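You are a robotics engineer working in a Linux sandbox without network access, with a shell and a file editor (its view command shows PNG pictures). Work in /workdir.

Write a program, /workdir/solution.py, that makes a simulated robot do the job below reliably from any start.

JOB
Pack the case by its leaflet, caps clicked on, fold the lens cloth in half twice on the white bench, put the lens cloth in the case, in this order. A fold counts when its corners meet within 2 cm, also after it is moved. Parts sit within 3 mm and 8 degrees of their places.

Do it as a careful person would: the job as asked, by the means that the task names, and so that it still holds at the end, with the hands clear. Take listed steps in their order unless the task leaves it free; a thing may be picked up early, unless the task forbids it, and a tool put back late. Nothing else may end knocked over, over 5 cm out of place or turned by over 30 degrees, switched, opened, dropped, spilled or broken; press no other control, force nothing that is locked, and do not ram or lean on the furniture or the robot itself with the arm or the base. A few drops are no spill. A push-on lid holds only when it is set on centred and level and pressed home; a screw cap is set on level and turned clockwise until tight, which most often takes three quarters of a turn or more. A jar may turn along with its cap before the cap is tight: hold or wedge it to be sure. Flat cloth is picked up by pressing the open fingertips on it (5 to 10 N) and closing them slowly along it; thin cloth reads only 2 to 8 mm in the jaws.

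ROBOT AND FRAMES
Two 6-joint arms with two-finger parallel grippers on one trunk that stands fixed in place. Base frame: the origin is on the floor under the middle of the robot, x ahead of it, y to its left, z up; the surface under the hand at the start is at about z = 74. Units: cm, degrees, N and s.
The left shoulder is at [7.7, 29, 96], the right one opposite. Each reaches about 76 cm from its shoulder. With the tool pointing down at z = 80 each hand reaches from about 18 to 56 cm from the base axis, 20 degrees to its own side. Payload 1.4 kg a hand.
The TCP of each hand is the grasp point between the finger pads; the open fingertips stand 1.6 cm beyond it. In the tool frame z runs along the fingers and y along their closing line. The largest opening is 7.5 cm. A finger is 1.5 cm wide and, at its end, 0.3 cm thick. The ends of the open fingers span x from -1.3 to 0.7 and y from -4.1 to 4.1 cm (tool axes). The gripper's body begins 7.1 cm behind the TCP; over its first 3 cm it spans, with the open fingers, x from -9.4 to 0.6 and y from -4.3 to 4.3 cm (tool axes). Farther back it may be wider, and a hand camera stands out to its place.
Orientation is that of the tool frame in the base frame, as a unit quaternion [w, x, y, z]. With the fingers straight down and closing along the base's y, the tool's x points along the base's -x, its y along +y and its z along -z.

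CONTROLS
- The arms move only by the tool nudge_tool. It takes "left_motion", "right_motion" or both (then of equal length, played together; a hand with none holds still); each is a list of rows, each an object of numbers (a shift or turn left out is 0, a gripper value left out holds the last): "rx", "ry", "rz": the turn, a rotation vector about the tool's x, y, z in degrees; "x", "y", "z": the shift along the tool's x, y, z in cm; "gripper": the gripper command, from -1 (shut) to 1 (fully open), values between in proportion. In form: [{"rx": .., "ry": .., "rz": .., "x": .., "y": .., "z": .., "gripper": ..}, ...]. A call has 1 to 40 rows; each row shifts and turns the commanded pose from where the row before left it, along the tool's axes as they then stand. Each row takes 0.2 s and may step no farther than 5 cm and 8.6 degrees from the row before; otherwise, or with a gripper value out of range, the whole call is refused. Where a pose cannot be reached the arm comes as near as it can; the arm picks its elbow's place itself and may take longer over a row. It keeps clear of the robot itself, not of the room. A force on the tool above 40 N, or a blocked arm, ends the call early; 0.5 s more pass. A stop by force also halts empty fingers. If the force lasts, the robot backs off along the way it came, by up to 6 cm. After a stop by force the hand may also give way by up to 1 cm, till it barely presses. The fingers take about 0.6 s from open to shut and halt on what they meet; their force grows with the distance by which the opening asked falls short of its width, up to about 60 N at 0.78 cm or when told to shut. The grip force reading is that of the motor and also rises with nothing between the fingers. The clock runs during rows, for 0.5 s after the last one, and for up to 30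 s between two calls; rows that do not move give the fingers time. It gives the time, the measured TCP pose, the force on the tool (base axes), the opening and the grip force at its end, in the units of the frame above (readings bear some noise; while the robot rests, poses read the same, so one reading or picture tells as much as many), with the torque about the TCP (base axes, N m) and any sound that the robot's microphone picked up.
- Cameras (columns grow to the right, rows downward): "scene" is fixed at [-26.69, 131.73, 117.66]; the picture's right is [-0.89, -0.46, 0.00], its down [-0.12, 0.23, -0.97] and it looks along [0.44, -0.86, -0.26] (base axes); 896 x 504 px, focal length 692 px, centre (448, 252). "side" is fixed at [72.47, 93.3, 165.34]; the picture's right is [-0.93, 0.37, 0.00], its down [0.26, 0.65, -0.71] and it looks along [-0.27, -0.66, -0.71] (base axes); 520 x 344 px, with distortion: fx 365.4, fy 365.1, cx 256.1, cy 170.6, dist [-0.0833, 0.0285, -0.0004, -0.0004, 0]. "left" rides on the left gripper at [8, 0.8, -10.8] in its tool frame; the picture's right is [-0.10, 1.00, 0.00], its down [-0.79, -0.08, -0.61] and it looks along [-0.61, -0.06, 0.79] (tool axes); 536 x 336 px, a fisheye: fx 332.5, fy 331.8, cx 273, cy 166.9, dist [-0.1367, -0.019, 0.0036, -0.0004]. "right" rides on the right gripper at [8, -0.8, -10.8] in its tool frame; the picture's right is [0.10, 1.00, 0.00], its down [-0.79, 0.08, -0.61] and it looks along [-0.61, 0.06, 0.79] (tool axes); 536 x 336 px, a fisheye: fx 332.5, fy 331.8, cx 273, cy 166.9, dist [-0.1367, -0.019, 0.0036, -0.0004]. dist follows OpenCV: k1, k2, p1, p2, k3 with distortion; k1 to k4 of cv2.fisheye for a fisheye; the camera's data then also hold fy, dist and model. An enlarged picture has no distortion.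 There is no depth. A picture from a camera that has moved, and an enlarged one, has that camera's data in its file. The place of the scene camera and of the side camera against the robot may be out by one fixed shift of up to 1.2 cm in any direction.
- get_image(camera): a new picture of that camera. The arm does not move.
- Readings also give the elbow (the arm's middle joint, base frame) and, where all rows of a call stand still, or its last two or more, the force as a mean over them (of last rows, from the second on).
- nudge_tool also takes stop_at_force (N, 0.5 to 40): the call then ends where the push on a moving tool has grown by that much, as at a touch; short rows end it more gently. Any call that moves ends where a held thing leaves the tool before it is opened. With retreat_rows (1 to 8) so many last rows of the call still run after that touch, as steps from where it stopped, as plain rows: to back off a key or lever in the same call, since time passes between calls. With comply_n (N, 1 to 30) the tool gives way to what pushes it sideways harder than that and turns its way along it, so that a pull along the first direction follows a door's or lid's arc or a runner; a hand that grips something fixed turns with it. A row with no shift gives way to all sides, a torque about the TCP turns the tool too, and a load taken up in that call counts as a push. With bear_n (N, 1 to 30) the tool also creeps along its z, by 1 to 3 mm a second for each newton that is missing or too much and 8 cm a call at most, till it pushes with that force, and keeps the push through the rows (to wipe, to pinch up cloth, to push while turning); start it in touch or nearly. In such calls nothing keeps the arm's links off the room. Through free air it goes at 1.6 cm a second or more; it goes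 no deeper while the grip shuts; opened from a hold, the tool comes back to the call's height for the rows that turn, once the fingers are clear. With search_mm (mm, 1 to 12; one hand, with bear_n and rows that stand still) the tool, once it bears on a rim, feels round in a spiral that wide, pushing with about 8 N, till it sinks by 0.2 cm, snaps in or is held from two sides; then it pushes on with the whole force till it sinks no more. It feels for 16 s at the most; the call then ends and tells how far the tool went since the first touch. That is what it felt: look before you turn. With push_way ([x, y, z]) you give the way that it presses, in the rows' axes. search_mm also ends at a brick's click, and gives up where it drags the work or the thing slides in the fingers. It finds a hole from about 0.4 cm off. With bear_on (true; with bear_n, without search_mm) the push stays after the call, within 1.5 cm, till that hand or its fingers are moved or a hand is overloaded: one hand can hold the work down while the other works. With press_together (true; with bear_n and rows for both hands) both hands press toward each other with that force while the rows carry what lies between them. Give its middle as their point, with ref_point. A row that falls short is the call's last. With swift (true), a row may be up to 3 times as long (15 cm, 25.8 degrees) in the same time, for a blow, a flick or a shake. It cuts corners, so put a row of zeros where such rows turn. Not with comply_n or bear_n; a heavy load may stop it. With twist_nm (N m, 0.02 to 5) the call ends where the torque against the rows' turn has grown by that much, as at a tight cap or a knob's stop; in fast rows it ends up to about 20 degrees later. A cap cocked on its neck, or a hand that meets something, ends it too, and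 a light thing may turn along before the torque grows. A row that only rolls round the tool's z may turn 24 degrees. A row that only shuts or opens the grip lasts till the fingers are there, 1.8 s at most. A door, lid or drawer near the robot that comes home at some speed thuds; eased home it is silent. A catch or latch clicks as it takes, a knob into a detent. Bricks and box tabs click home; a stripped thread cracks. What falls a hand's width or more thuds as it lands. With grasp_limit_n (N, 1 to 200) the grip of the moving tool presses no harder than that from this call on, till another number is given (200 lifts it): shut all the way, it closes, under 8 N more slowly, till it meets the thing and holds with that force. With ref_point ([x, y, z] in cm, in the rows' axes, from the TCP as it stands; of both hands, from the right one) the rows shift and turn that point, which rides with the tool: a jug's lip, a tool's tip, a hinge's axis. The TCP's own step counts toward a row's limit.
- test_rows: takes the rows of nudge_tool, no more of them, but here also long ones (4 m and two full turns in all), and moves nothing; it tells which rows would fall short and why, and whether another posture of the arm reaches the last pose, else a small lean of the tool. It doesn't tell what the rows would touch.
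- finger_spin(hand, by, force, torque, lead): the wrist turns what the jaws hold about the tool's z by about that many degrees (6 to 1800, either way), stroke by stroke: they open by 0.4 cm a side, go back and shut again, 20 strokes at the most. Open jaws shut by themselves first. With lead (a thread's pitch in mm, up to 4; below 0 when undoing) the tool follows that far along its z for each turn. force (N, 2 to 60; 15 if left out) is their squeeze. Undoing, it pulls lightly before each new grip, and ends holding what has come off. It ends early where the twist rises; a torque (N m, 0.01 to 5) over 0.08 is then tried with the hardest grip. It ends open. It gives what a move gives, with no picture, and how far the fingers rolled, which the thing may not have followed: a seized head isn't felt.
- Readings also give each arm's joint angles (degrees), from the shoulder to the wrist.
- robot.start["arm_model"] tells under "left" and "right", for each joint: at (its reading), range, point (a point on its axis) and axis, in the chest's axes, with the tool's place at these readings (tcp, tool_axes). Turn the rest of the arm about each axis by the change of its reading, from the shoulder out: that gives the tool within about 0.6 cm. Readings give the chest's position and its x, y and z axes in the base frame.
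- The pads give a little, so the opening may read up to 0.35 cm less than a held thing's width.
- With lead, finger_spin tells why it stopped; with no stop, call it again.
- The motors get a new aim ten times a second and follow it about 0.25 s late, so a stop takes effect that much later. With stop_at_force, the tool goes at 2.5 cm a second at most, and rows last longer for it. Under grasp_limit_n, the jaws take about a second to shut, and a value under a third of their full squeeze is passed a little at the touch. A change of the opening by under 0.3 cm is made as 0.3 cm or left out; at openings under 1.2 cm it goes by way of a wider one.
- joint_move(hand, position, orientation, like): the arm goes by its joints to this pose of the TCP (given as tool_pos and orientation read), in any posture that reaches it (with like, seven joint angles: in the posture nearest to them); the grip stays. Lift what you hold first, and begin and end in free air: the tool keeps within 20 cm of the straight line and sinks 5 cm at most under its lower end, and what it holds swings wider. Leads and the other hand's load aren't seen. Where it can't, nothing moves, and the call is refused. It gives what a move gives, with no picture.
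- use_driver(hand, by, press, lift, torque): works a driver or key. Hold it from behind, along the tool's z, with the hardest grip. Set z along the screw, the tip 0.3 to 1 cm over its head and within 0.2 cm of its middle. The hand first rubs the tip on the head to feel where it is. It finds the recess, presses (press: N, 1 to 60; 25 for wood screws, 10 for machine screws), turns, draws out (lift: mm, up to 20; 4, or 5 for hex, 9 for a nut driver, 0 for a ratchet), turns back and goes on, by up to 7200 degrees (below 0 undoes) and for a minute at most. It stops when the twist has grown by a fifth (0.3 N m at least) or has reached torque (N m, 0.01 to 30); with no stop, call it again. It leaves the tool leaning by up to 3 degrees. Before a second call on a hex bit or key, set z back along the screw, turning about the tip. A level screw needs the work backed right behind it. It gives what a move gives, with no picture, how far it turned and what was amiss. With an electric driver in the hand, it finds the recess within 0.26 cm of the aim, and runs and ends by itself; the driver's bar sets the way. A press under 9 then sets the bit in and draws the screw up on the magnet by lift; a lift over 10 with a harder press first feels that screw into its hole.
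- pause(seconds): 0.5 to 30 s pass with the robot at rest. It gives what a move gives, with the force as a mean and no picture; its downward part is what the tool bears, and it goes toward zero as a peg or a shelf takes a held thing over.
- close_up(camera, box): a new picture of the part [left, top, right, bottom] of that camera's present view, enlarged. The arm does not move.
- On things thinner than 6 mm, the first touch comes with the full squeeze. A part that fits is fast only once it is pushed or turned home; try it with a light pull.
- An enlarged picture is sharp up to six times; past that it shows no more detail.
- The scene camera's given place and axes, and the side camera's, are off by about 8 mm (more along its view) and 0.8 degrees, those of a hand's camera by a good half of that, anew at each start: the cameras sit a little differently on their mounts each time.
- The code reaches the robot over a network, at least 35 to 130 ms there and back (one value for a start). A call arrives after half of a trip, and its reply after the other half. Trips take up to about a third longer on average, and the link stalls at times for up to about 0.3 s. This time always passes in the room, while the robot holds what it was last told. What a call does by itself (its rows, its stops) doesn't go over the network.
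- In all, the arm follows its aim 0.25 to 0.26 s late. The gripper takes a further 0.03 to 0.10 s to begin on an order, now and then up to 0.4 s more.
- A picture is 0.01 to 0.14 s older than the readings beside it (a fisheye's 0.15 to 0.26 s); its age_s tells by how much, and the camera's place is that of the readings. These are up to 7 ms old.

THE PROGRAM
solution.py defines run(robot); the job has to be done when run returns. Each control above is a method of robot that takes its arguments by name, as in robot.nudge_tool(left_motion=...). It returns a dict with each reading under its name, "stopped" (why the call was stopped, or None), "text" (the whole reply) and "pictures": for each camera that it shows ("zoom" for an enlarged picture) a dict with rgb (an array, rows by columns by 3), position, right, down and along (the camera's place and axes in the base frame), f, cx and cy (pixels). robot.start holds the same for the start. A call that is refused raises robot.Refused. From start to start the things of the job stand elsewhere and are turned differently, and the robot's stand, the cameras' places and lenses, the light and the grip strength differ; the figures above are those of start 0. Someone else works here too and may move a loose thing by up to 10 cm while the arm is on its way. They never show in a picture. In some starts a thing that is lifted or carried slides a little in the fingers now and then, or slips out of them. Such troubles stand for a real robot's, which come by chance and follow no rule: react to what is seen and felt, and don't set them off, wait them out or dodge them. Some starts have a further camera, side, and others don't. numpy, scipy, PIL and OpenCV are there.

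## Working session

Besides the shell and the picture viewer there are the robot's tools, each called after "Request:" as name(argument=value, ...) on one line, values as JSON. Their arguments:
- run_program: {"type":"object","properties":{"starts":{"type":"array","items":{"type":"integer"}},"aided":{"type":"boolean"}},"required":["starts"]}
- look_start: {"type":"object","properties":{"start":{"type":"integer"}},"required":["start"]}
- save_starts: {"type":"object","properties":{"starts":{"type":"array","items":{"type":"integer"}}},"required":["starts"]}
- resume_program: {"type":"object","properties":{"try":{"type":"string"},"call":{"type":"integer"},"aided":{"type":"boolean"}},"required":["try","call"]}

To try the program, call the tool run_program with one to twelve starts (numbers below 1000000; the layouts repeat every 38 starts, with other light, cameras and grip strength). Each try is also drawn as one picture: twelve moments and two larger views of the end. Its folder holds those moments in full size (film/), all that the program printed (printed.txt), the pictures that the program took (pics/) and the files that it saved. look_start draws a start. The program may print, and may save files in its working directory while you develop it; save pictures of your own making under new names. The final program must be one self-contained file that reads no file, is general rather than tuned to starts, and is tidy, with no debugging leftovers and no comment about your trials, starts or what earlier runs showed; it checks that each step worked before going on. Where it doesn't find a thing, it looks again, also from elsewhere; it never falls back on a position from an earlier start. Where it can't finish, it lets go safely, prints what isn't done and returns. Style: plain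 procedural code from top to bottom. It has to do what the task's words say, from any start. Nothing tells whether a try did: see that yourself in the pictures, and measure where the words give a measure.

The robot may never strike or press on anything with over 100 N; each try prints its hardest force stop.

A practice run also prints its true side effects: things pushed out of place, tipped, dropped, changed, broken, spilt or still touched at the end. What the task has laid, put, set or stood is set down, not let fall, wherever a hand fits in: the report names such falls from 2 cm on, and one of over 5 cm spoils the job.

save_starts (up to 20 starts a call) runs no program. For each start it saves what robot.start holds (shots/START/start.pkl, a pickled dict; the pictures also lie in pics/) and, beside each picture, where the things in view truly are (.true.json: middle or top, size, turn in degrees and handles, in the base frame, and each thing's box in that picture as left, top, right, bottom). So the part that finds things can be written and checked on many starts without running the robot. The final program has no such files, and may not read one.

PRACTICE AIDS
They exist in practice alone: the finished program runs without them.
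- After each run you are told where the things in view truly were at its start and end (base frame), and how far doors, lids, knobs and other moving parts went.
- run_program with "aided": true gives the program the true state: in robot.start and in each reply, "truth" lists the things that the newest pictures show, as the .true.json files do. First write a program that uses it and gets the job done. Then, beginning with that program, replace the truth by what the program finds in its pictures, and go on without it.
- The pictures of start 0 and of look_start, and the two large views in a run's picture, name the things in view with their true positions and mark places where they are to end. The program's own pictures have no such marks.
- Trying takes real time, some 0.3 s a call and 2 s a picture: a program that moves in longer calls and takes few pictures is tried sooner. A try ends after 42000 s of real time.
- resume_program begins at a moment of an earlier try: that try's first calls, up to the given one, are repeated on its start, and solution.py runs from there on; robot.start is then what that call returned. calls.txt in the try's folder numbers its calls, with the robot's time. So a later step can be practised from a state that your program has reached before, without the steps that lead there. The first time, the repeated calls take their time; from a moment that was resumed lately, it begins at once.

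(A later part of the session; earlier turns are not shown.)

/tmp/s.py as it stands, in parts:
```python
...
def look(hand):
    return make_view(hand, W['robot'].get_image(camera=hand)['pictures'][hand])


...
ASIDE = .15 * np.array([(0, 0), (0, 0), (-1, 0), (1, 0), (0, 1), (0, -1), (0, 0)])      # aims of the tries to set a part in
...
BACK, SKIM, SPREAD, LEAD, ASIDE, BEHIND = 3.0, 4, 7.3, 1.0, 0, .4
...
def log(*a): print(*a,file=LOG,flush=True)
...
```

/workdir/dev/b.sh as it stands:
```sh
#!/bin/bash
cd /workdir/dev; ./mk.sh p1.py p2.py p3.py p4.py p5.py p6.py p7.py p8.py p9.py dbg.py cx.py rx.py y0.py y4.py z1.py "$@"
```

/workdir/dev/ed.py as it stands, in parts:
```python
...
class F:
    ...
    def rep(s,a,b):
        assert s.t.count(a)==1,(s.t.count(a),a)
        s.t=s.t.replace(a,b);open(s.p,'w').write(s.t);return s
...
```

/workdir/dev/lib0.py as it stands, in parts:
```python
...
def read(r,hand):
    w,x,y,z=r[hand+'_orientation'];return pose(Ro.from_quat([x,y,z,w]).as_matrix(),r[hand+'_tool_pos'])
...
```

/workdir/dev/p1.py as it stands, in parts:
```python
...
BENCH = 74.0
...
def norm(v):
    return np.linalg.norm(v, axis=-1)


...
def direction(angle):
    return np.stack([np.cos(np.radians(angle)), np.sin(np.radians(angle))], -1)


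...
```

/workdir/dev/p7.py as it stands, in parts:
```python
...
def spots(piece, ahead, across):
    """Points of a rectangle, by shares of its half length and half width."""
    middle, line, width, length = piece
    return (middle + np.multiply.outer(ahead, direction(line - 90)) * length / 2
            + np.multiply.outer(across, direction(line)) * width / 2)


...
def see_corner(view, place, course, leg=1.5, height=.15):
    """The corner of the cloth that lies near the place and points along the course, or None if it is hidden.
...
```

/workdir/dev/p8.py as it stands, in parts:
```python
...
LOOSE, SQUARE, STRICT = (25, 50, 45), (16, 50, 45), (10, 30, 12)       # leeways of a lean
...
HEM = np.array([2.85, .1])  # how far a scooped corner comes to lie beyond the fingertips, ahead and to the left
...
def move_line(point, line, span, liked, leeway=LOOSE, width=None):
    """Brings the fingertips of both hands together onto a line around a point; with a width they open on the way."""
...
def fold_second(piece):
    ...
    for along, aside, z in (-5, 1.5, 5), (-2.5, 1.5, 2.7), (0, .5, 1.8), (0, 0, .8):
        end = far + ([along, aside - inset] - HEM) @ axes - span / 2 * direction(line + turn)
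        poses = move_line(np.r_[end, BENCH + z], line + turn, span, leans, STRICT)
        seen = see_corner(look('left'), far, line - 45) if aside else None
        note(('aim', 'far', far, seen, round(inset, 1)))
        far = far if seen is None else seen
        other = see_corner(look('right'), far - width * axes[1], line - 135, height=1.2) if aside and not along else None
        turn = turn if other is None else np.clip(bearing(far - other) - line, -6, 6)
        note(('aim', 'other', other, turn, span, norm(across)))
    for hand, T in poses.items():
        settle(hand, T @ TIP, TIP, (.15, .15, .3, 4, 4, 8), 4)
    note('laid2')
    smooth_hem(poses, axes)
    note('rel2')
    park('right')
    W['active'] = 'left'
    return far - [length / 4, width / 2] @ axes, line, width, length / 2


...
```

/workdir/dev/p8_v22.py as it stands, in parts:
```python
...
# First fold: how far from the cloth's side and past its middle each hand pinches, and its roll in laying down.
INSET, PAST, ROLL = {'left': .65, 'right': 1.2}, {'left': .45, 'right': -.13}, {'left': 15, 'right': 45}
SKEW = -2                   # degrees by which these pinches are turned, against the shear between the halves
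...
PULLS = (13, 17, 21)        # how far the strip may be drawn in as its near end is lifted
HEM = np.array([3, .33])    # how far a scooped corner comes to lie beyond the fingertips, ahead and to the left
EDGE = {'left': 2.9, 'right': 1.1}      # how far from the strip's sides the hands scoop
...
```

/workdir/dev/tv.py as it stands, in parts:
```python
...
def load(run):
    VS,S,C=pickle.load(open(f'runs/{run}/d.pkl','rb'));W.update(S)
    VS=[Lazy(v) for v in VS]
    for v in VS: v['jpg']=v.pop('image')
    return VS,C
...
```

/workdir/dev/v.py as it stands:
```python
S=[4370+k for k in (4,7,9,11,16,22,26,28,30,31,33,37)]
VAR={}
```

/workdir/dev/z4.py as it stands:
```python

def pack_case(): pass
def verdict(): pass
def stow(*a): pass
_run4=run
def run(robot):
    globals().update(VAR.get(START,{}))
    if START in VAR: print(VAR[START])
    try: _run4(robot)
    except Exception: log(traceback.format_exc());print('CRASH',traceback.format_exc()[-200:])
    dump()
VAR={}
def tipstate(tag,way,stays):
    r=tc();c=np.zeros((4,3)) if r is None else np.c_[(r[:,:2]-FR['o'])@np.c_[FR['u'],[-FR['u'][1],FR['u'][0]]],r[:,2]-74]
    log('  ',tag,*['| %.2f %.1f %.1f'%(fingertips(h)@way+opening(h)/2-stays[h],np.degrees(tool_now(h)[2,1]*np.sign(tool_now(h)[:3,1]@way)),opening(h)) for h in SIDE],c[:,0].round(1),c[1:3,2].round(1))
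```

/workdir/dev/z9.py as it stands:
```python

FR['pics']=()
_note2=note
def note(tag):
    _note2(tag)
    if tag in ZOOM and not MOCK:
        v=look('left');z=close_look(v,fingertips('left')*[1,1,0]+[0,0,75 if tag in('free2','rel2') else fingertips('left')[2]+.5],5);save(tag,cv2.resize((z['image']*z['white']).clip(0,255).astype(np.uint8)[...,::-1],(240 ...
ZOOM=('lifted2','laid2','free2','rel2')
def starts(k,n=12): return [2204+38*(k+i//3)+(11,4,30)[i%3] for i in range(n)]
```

View /workdir/v/a.png

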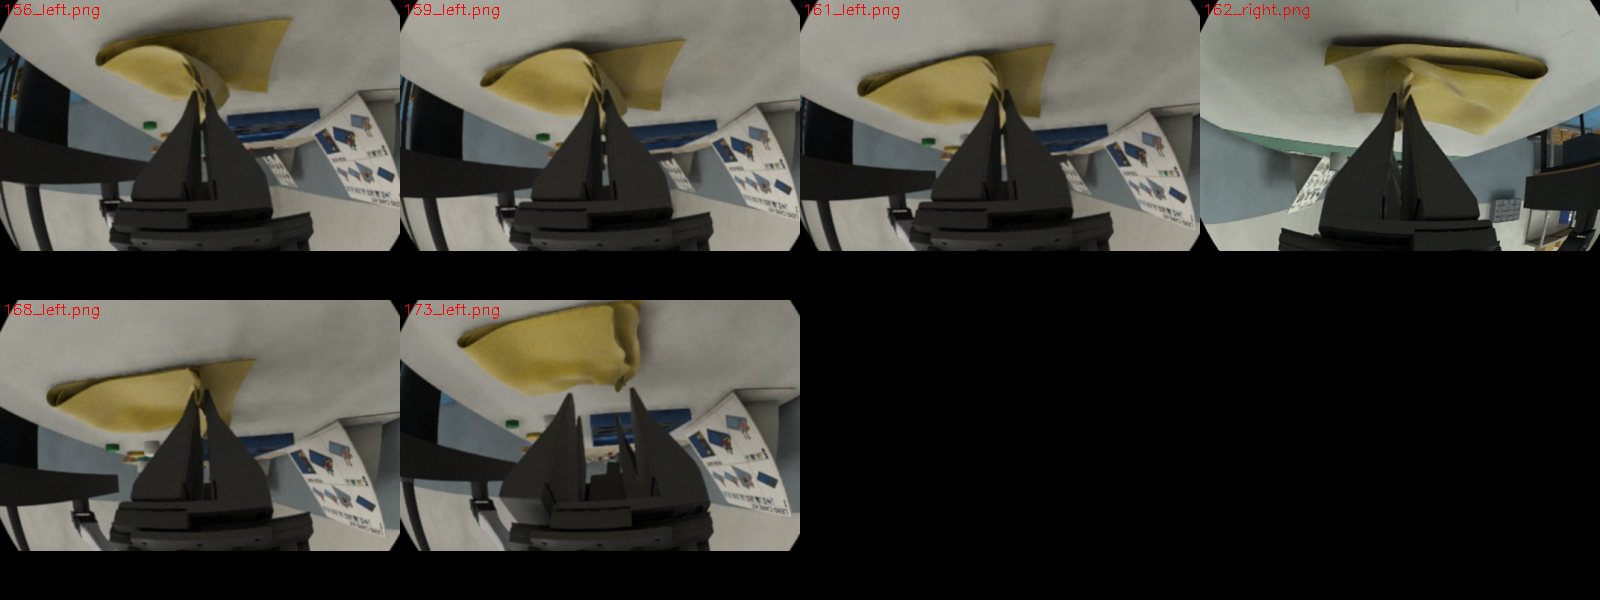

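```bash
cd /workdir/dev; cp p8.py p8_v23.py; cp p8_v22.py p8.py; grep -n "def fold_second" -A32 p8.py; cat ed.py
```

```text
452:def fold_second(piece):
453-    """Lays the strip's near end on its far end and strokes it flat."""
454-    middle, line, width, length = piece
455-    axes = direction(line + np.array([-90, 0]))
456-    pull = cheapest([(flip_costs(middle[None], line, width, length, pull)[0] / 5, pull) for pull in PULLS], 'fold the strip')[0]
457-    leans, inset = scoop_end(piece)
458-    start, across = (fingertips('left') + fingertips('right'))[:2] / 2, (fingertips('left') - fingertips('right'))[:2]
459-    span, turn = norm(across) - .2, 0
460-    for along, z in (6.1 - pull, 13), (9.1 - pull, 10.5):
461-        move_line(np.r_[start + along * axes[0], BENCH + z], bearing(across), span, leans)
462-    note('way2')
463-    far = spots(piece, 1, 1) + [-pull, 2.4] @ axes
464-    for along, aside, z in (-5, 1.5, 5), (-2.5, 1.5, 2.7), (0, .5, 1.8), (0, 0, .8):
465-        end = far + ([along, aside - inset] - HEM) @ axes - span / 2 * direction(line + turn)
466-        poses = move_line(np.r_[end, BENCH + z], line + turn, span, leans, STRICT)
467-        seen = see_corner(look('left'), far, line - 45) if aside else None
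468-        note(('aim', 'far', far, seen, round(inset, 1)))
469-        far = far if seen is None else seen
470-        other = see_corner(look('right'), far - width * axes[1], line - 135, height=1.2) if aside and not along else None
471-        turn = turn if other is None else np.clip(bearing(far - other) - line, -6, 6)
472-    for hand, T in poses.items():
473-        settle(hand, T @ TIP, TIP, (.15, .15, .3, 4, 4, 8), 4)
474-    note('laid2')
475-    smooth_hem(poses, axes)
476-    note('rel2')
477-    park('right')
478-    W['active'] = 'left'
479-    return far - [length / 4, width / 2] @ axes, line, width, length / 2
480-
481-
482-# ---------------------------------------------------------------- bringing the folded cloth into the case
483-
484-NIP = 1.8       # how far from the closed corner the fingertips pinch
import sys
class F:
    def __init__(s,p): s.p='/workdir/dev/'+p;s.t=open(s.p).read()
    def rep(s,a,b):
        assert s.t.count(a)==1,(s.t.count(a),a)
        s.t=s.t.replace(a,b);open(s.p,'w').write(s.t);return s
    def fn(s,name,new):
        a=s.t.index('def %s('%name);b=s.t.find('\n\n\n',a);b=len(s.t) if b<0 else b
        s.t=s.t[:a]+new.strip('\n')+(s.t[b:] or '\n');open(s.p,'w').write(s.t)
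    def add(s,new): s.t=s.t.rstrip('\n')+'\n\n\n'+new.strip('\n')+'\n\n\n';open(s.p,'w').write(s.t)
```

```bash
cd /workdir/dev; cat ex.py; cat lv.py | head -30; cat mk.sh
```

```text
import cv2,glob,sys,re,json,numpy as np
from stg import rows
out=[]
for a in sys.argv[1:]:
    d='/workdir/runs/%s_start%s'%tuple(a.split(':'))
    F=sorted(glob.glob(d+'/pics/*.png'),key=lambda f:int(f.split('/')[-1].split('_')[0]))
    Z=[i for i,f in enumerate(F) if 'zoom' in f]
    i=max(k for k in range(Z[-3]) if 'right' in F[k])
    u,v,z=rows(d+'/log.txt')['rel2'][-1][:3]
    r=cv2.resize(cv2.imread(F[i])[20:300,80:460],(326,240))
    for f in F[::-1]:
        im=cv2.imread(f);h=cv2.cvtColor(im,cv2.COLOR_BGR2HSV);m=(h[...,0]>17)&(h[...,0]<35)&(h[...,1]>120)
        n,l,st,c=cv2.connectedComponentsWithStats(m.astype(np.uint8))
        if n>1 and st[1:,4].max()>1500: break
    x,y,w,hh,_=st[1+st[1:,4].argmax()];q=max(w,hh)*.54
    o=cv2.warpAffine(im,np.array([[120/q,0,120-120/q*(x+w/2)],[0,120/q,120-120/q*(y+hh/2)]]),(240,240),flags=cv2.INTER_CUBIC)
    row=np.hstack([r[::-1,::-1],cv2.imread(glob.glob(d+'/z*laid2.png')[0])[::-1,::-1],o]).copy()
    cv2.putText(row,'%s P %.1f %.1f'%(a,(u[1]+u[2]-u[0]-u[3])/2,(v[1]+v[2]-v[0]-v[3])/2),(2,234),0,.55,(0,0,255),2);out.append(row)
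n=len(out)//2
cv2.imwrite('/workdir/v/a.png',np.hstack([np.vstack(out[:n]),np.vstack(out[n:])]))
"""left views during the lay-down of fold 2 and the first view afterwards"""
from tv import *
import re
rows=[]
for d in sys.argv[1:]:
    VS,C=load(d);L=open('runs/%s/log.txt'%d).read()
    n0=int(re.search(r'^way2.* (\d+)$',L,re.M)[1]);n1=int(re.search(r'^laid2.* (\d+)$',L,re.M)[1])
    vs=[v for v in VS if n0<v['n']<=n1 and v['hand']=='left'][-1:]+[v for v in VS if v['n']>n1 and v['hand']=='left'][:1]
    ims=[]
    for v in vs:
        im=(v['image'][...,::-1]*200).clip(0,255).astype(np.uint8)
        c=next(c['corners'] for c in C[v['n']-1::-1] if c and 'corners' in c)
        m=project(v,c.mean(0)).astype(int);h=(110,70) if v is vs[0] else (55,35)
        im=cv2.getRectSubPix(im,(2*h[0],2*h[1]),tuple(map(float,m)));im=cv2.resize(im,(440,280),interpolation=cv2.INTER_CUBIC)
        for k,p in enumerate(project(v,c)): cv2.putText(im,str(k),tuple(((p-m+h)*220/h[0]).astype(int)),0,.4,(0,0,255));cv2.circle(im,tuple(((p-m+h)*220/h[0]).astype(int)),1,(0,0,255))
        ims.append(im)
    rows.append(np.vstack(ims))
cv2.imwrite('v/a.png',np.hstack(rows))
#!/bin/bash
cd /workdir/dev; cat "$@" > /workdir/solution.py; python3 -m py_compile /workdir/solution.py
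```

```bash
cd /workdir/dev; cat tv.py | head -30; cat > an2.py <<'E'
"""top views of the left camera's looks while laying, with the true corners"""
from tv import *
import re
from stg import rows as RW
def P(x): u,v,z=x[:3];return np.array([(u[1]+u[2]-u[0]-u[3])/2,(v[1]+v[2]-v[0]-v[3])/2])
out=[]
for a in sys.argv[1:]:
    d='%s_start%s'%tuple(a.split(':'))
    VS,C=load(d);L=open('/workdir/runs/%s/log.txt'%d).read();R=RW('/workdir/runs/%s/log.txt'%d)
    n0=int(re.findall(r'^way2.* (\d+)$',L,re.M)[-1])
    vs=[v for v in VS if n0<v['n'] and v['hand']=='left' and v['image'].shape[1]==536][:6]
    ims=[]
    for v in [vs[i] for i in (0,2,3,4)]:
        im=(v['image'][...,::-1]*200).clip(0,255).astype(np.uint8)
        ims.append(im[:170,30:410])
    row=np.hstack(ims).copy();cv2.putText(row,'%s laid %.1f final %.1f'%(a,P(R['laid2'][-1])[1],P(R['rel2'][-1])[1]),(2,164),0,.55,(0,0,255),2)
    out.append(row)
cv2.imwrite('/workdir/v/a.png',np.vstack(out))
E
python3 an2.py 121:4374 121:4396 123:4398 121:4403 123:4379 123:4400 121:4392
```

```text
"""rectified views: python3 dev/tv.py run cx,cy half n0:n1 [z]"""
import sys,os,pickle;os.chdir('/workdir')
exec(''.join(open(f'dev/p{i}.py').read() for i in range(1,9)))
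note=lambda *a:None
np.set_printoptions(precision=2,suppress=True,linewidth=200)
class Lazy(dict):
    def __missing__(s,k):
        if k!='image': raise KeyError(k)
        s[k]=cv2.imdecode(s['jpg'],1).astype(np.float32)/np.float32(s['white']);return s[k]
def load(run):
    VS,S,C=pickle.load(open(f'runs/{run}/d.pkl','rb'));W.update(S)
    VS=[Lazy(v) for v in VS]
    for v in VS: v['jpg']=v.pop('image')
    return VS,C
def rect_view(v,c,half,z=74.2,s=10):
    xs=c[0]+np.arange(half[0],-half[0],-1/s);ys=c[1]+np.arange(half[1],-half[1],-1/s);P=grid_points(xs,ys,z);px=project(v,P)
    im=(sample(v['image'],px)*in_picture(v,px)[:,None]).reshape(len(xs),len(ys),3);im=np.ascontiguousarray((im[...,::-1]*200).clip(0,255).astype(np.uint8))
    def at(p): return (int((c[1]+half[1]-p[1])*s),int((c[0]+half[0]-p[0])*s))
    for k in range(-40,80,5):
        cv2.line(im,at((k,c[1]+half[1])),at((k,c[1]+half[1]-.6)),(0,0,255));cv2.line(im,at((c[0]+half[0],k)),at((c[0]+half[0]-.6,k)),(0,0,255))
    cv2.drawMarker(im,at((v['tool']@TIP)[:2,3]),(255,0,0),0,10);cv2.putText(im,f"{v['hand']} {v['n']}",(4,22),0,.45,(0,0,255))
    return im
if __name__=='__main__':
    ims=[]
    for a in sys.argv[1:]:
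        run,c,ns=a.split(':');VS,C=load(run);c=np.array(eval(c));n0,n1=eval(ns)
        for v in VS:
            if n0<=v['n']<=n1 and v['dist'] is not None: ims.append(rect_view(v,c,(18,12)));print(v['n'],v['hand'],v['camera'][:3,3],(v['tool']@TIP)[:3,3])
    cv2.imwrite('v/a.png',np.hstack(ims))
```

View /workdir/v/a.png

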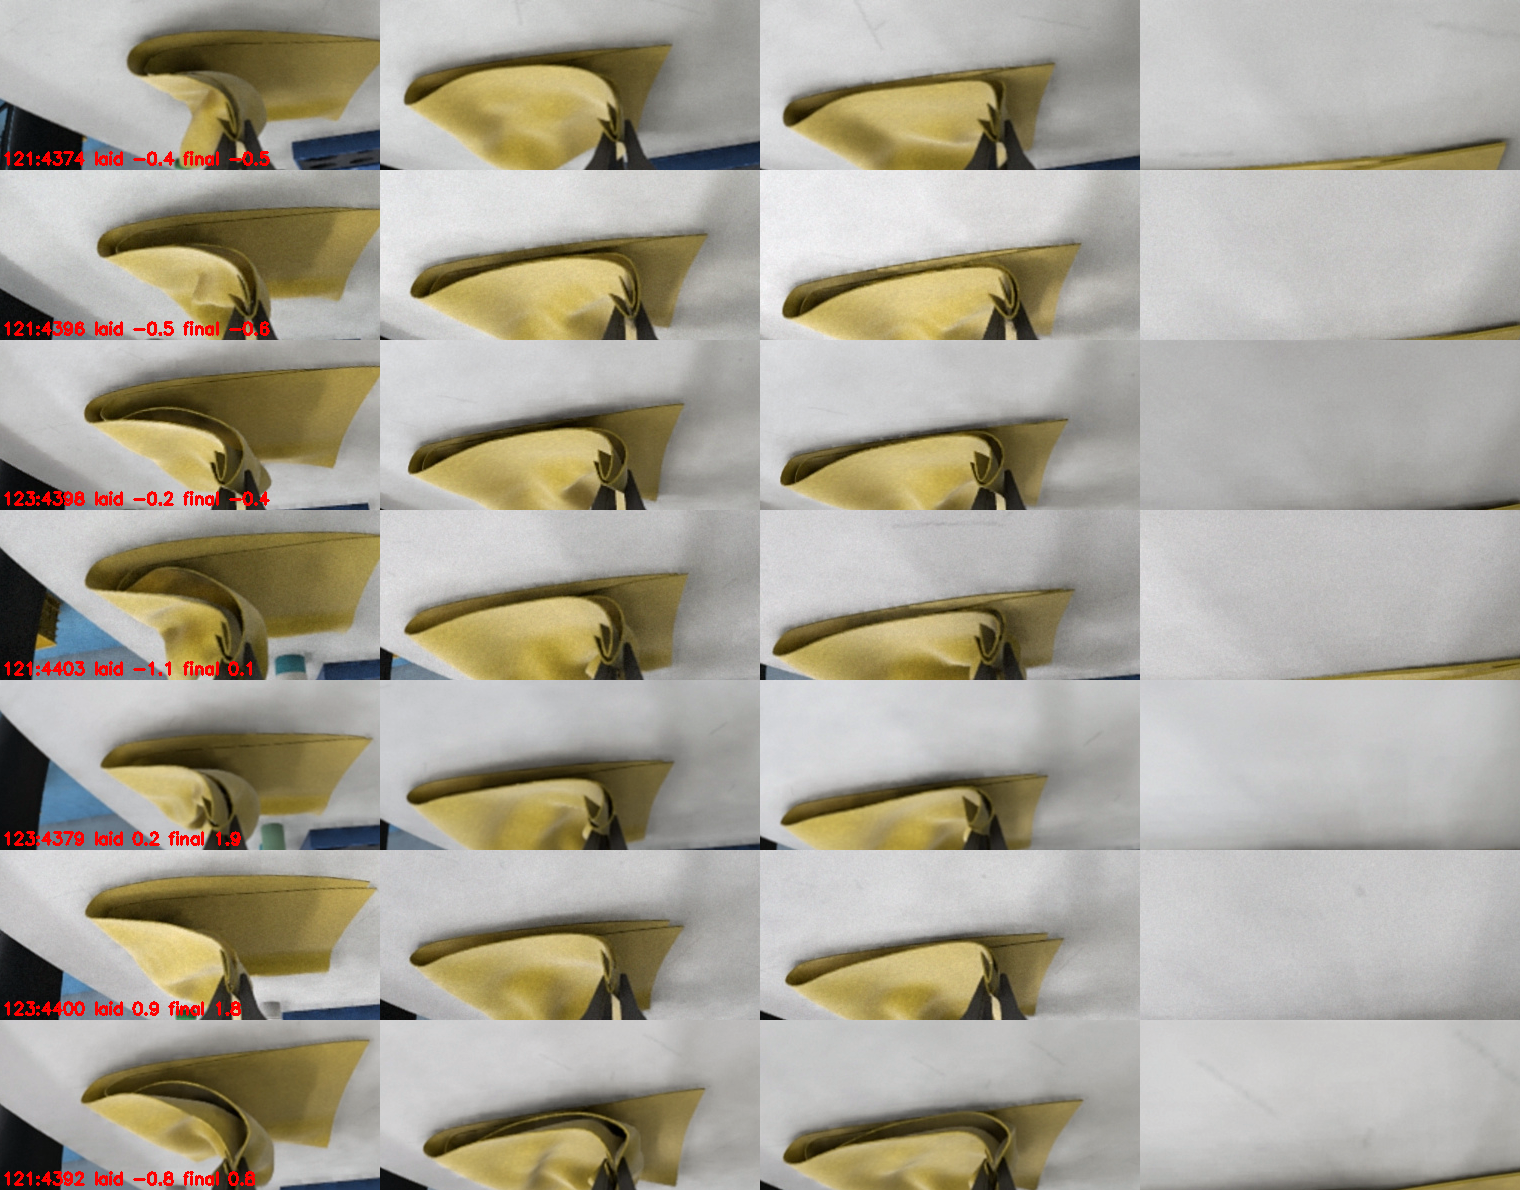

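```bash
cd /workdir/dev; python3 - <<'E'
from ed import F
f=F('p8.py')
f.rep("""    far = spots(piece, 1, 1) + [-pull, 2.4] @ axes
    for along, aside, z in (-5, 1.5, 5), (-2.5, 1.5, 2.7), (0, .5, 1.8), (0, 0, .8):
        end = far + ([along, aside - inset] - HEM) @ axes - span / 2 * direction(line + turn)
        poses = move_line(np.r_[end, BENCH + z], line + turn, span, leans, STRICT)
        seen = see_corner(look('left'), far, line - 45) if aside else None
""","""    far = spots(piece, 1, 1) + [-pull, DRIFT] @ axes
    for step, (along, z) in enumerate([(-7, 7), (-5, 5), (-2.5, 2.7), (0, 1.8), (0, .8)]):
        end = far + ([along, ASIDE * along / -5 - inset] - HEM) @ axes - span / 2 * direction(line + turn)
        poses = move_line(np.r_[end, BENCH + z], line + turn, span, leans, STRICT)
        seen = see_corner(look('left'), far, line - 45) if step < 4 else None
""")
f.rep("height=1.2) if aside and not along else None","height=1.2) if step == 3 else None")
f.rep("""-6, 6)
    for hand, T in poses""","""-6, 6)
        note(('aim', 'other', other, turn, span, norm(across)))
    for hand, T in poses""")
f.rep("HEM = np.array([3, .33])    #","DRIFT, ASIDE = 1.4, 0\nHEM = np.array([2.85, 0])   #")
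f.rep("{'left': .45, 'right': -.13}","{'left': .38, 'right': -.1}")
E
./b.sh z4.py z9.py v.py; timeout 550 python3 mock.py 11 | tail -5
```

```text
MOCK 11 done 96 calls 235 s sim 43 s real
```

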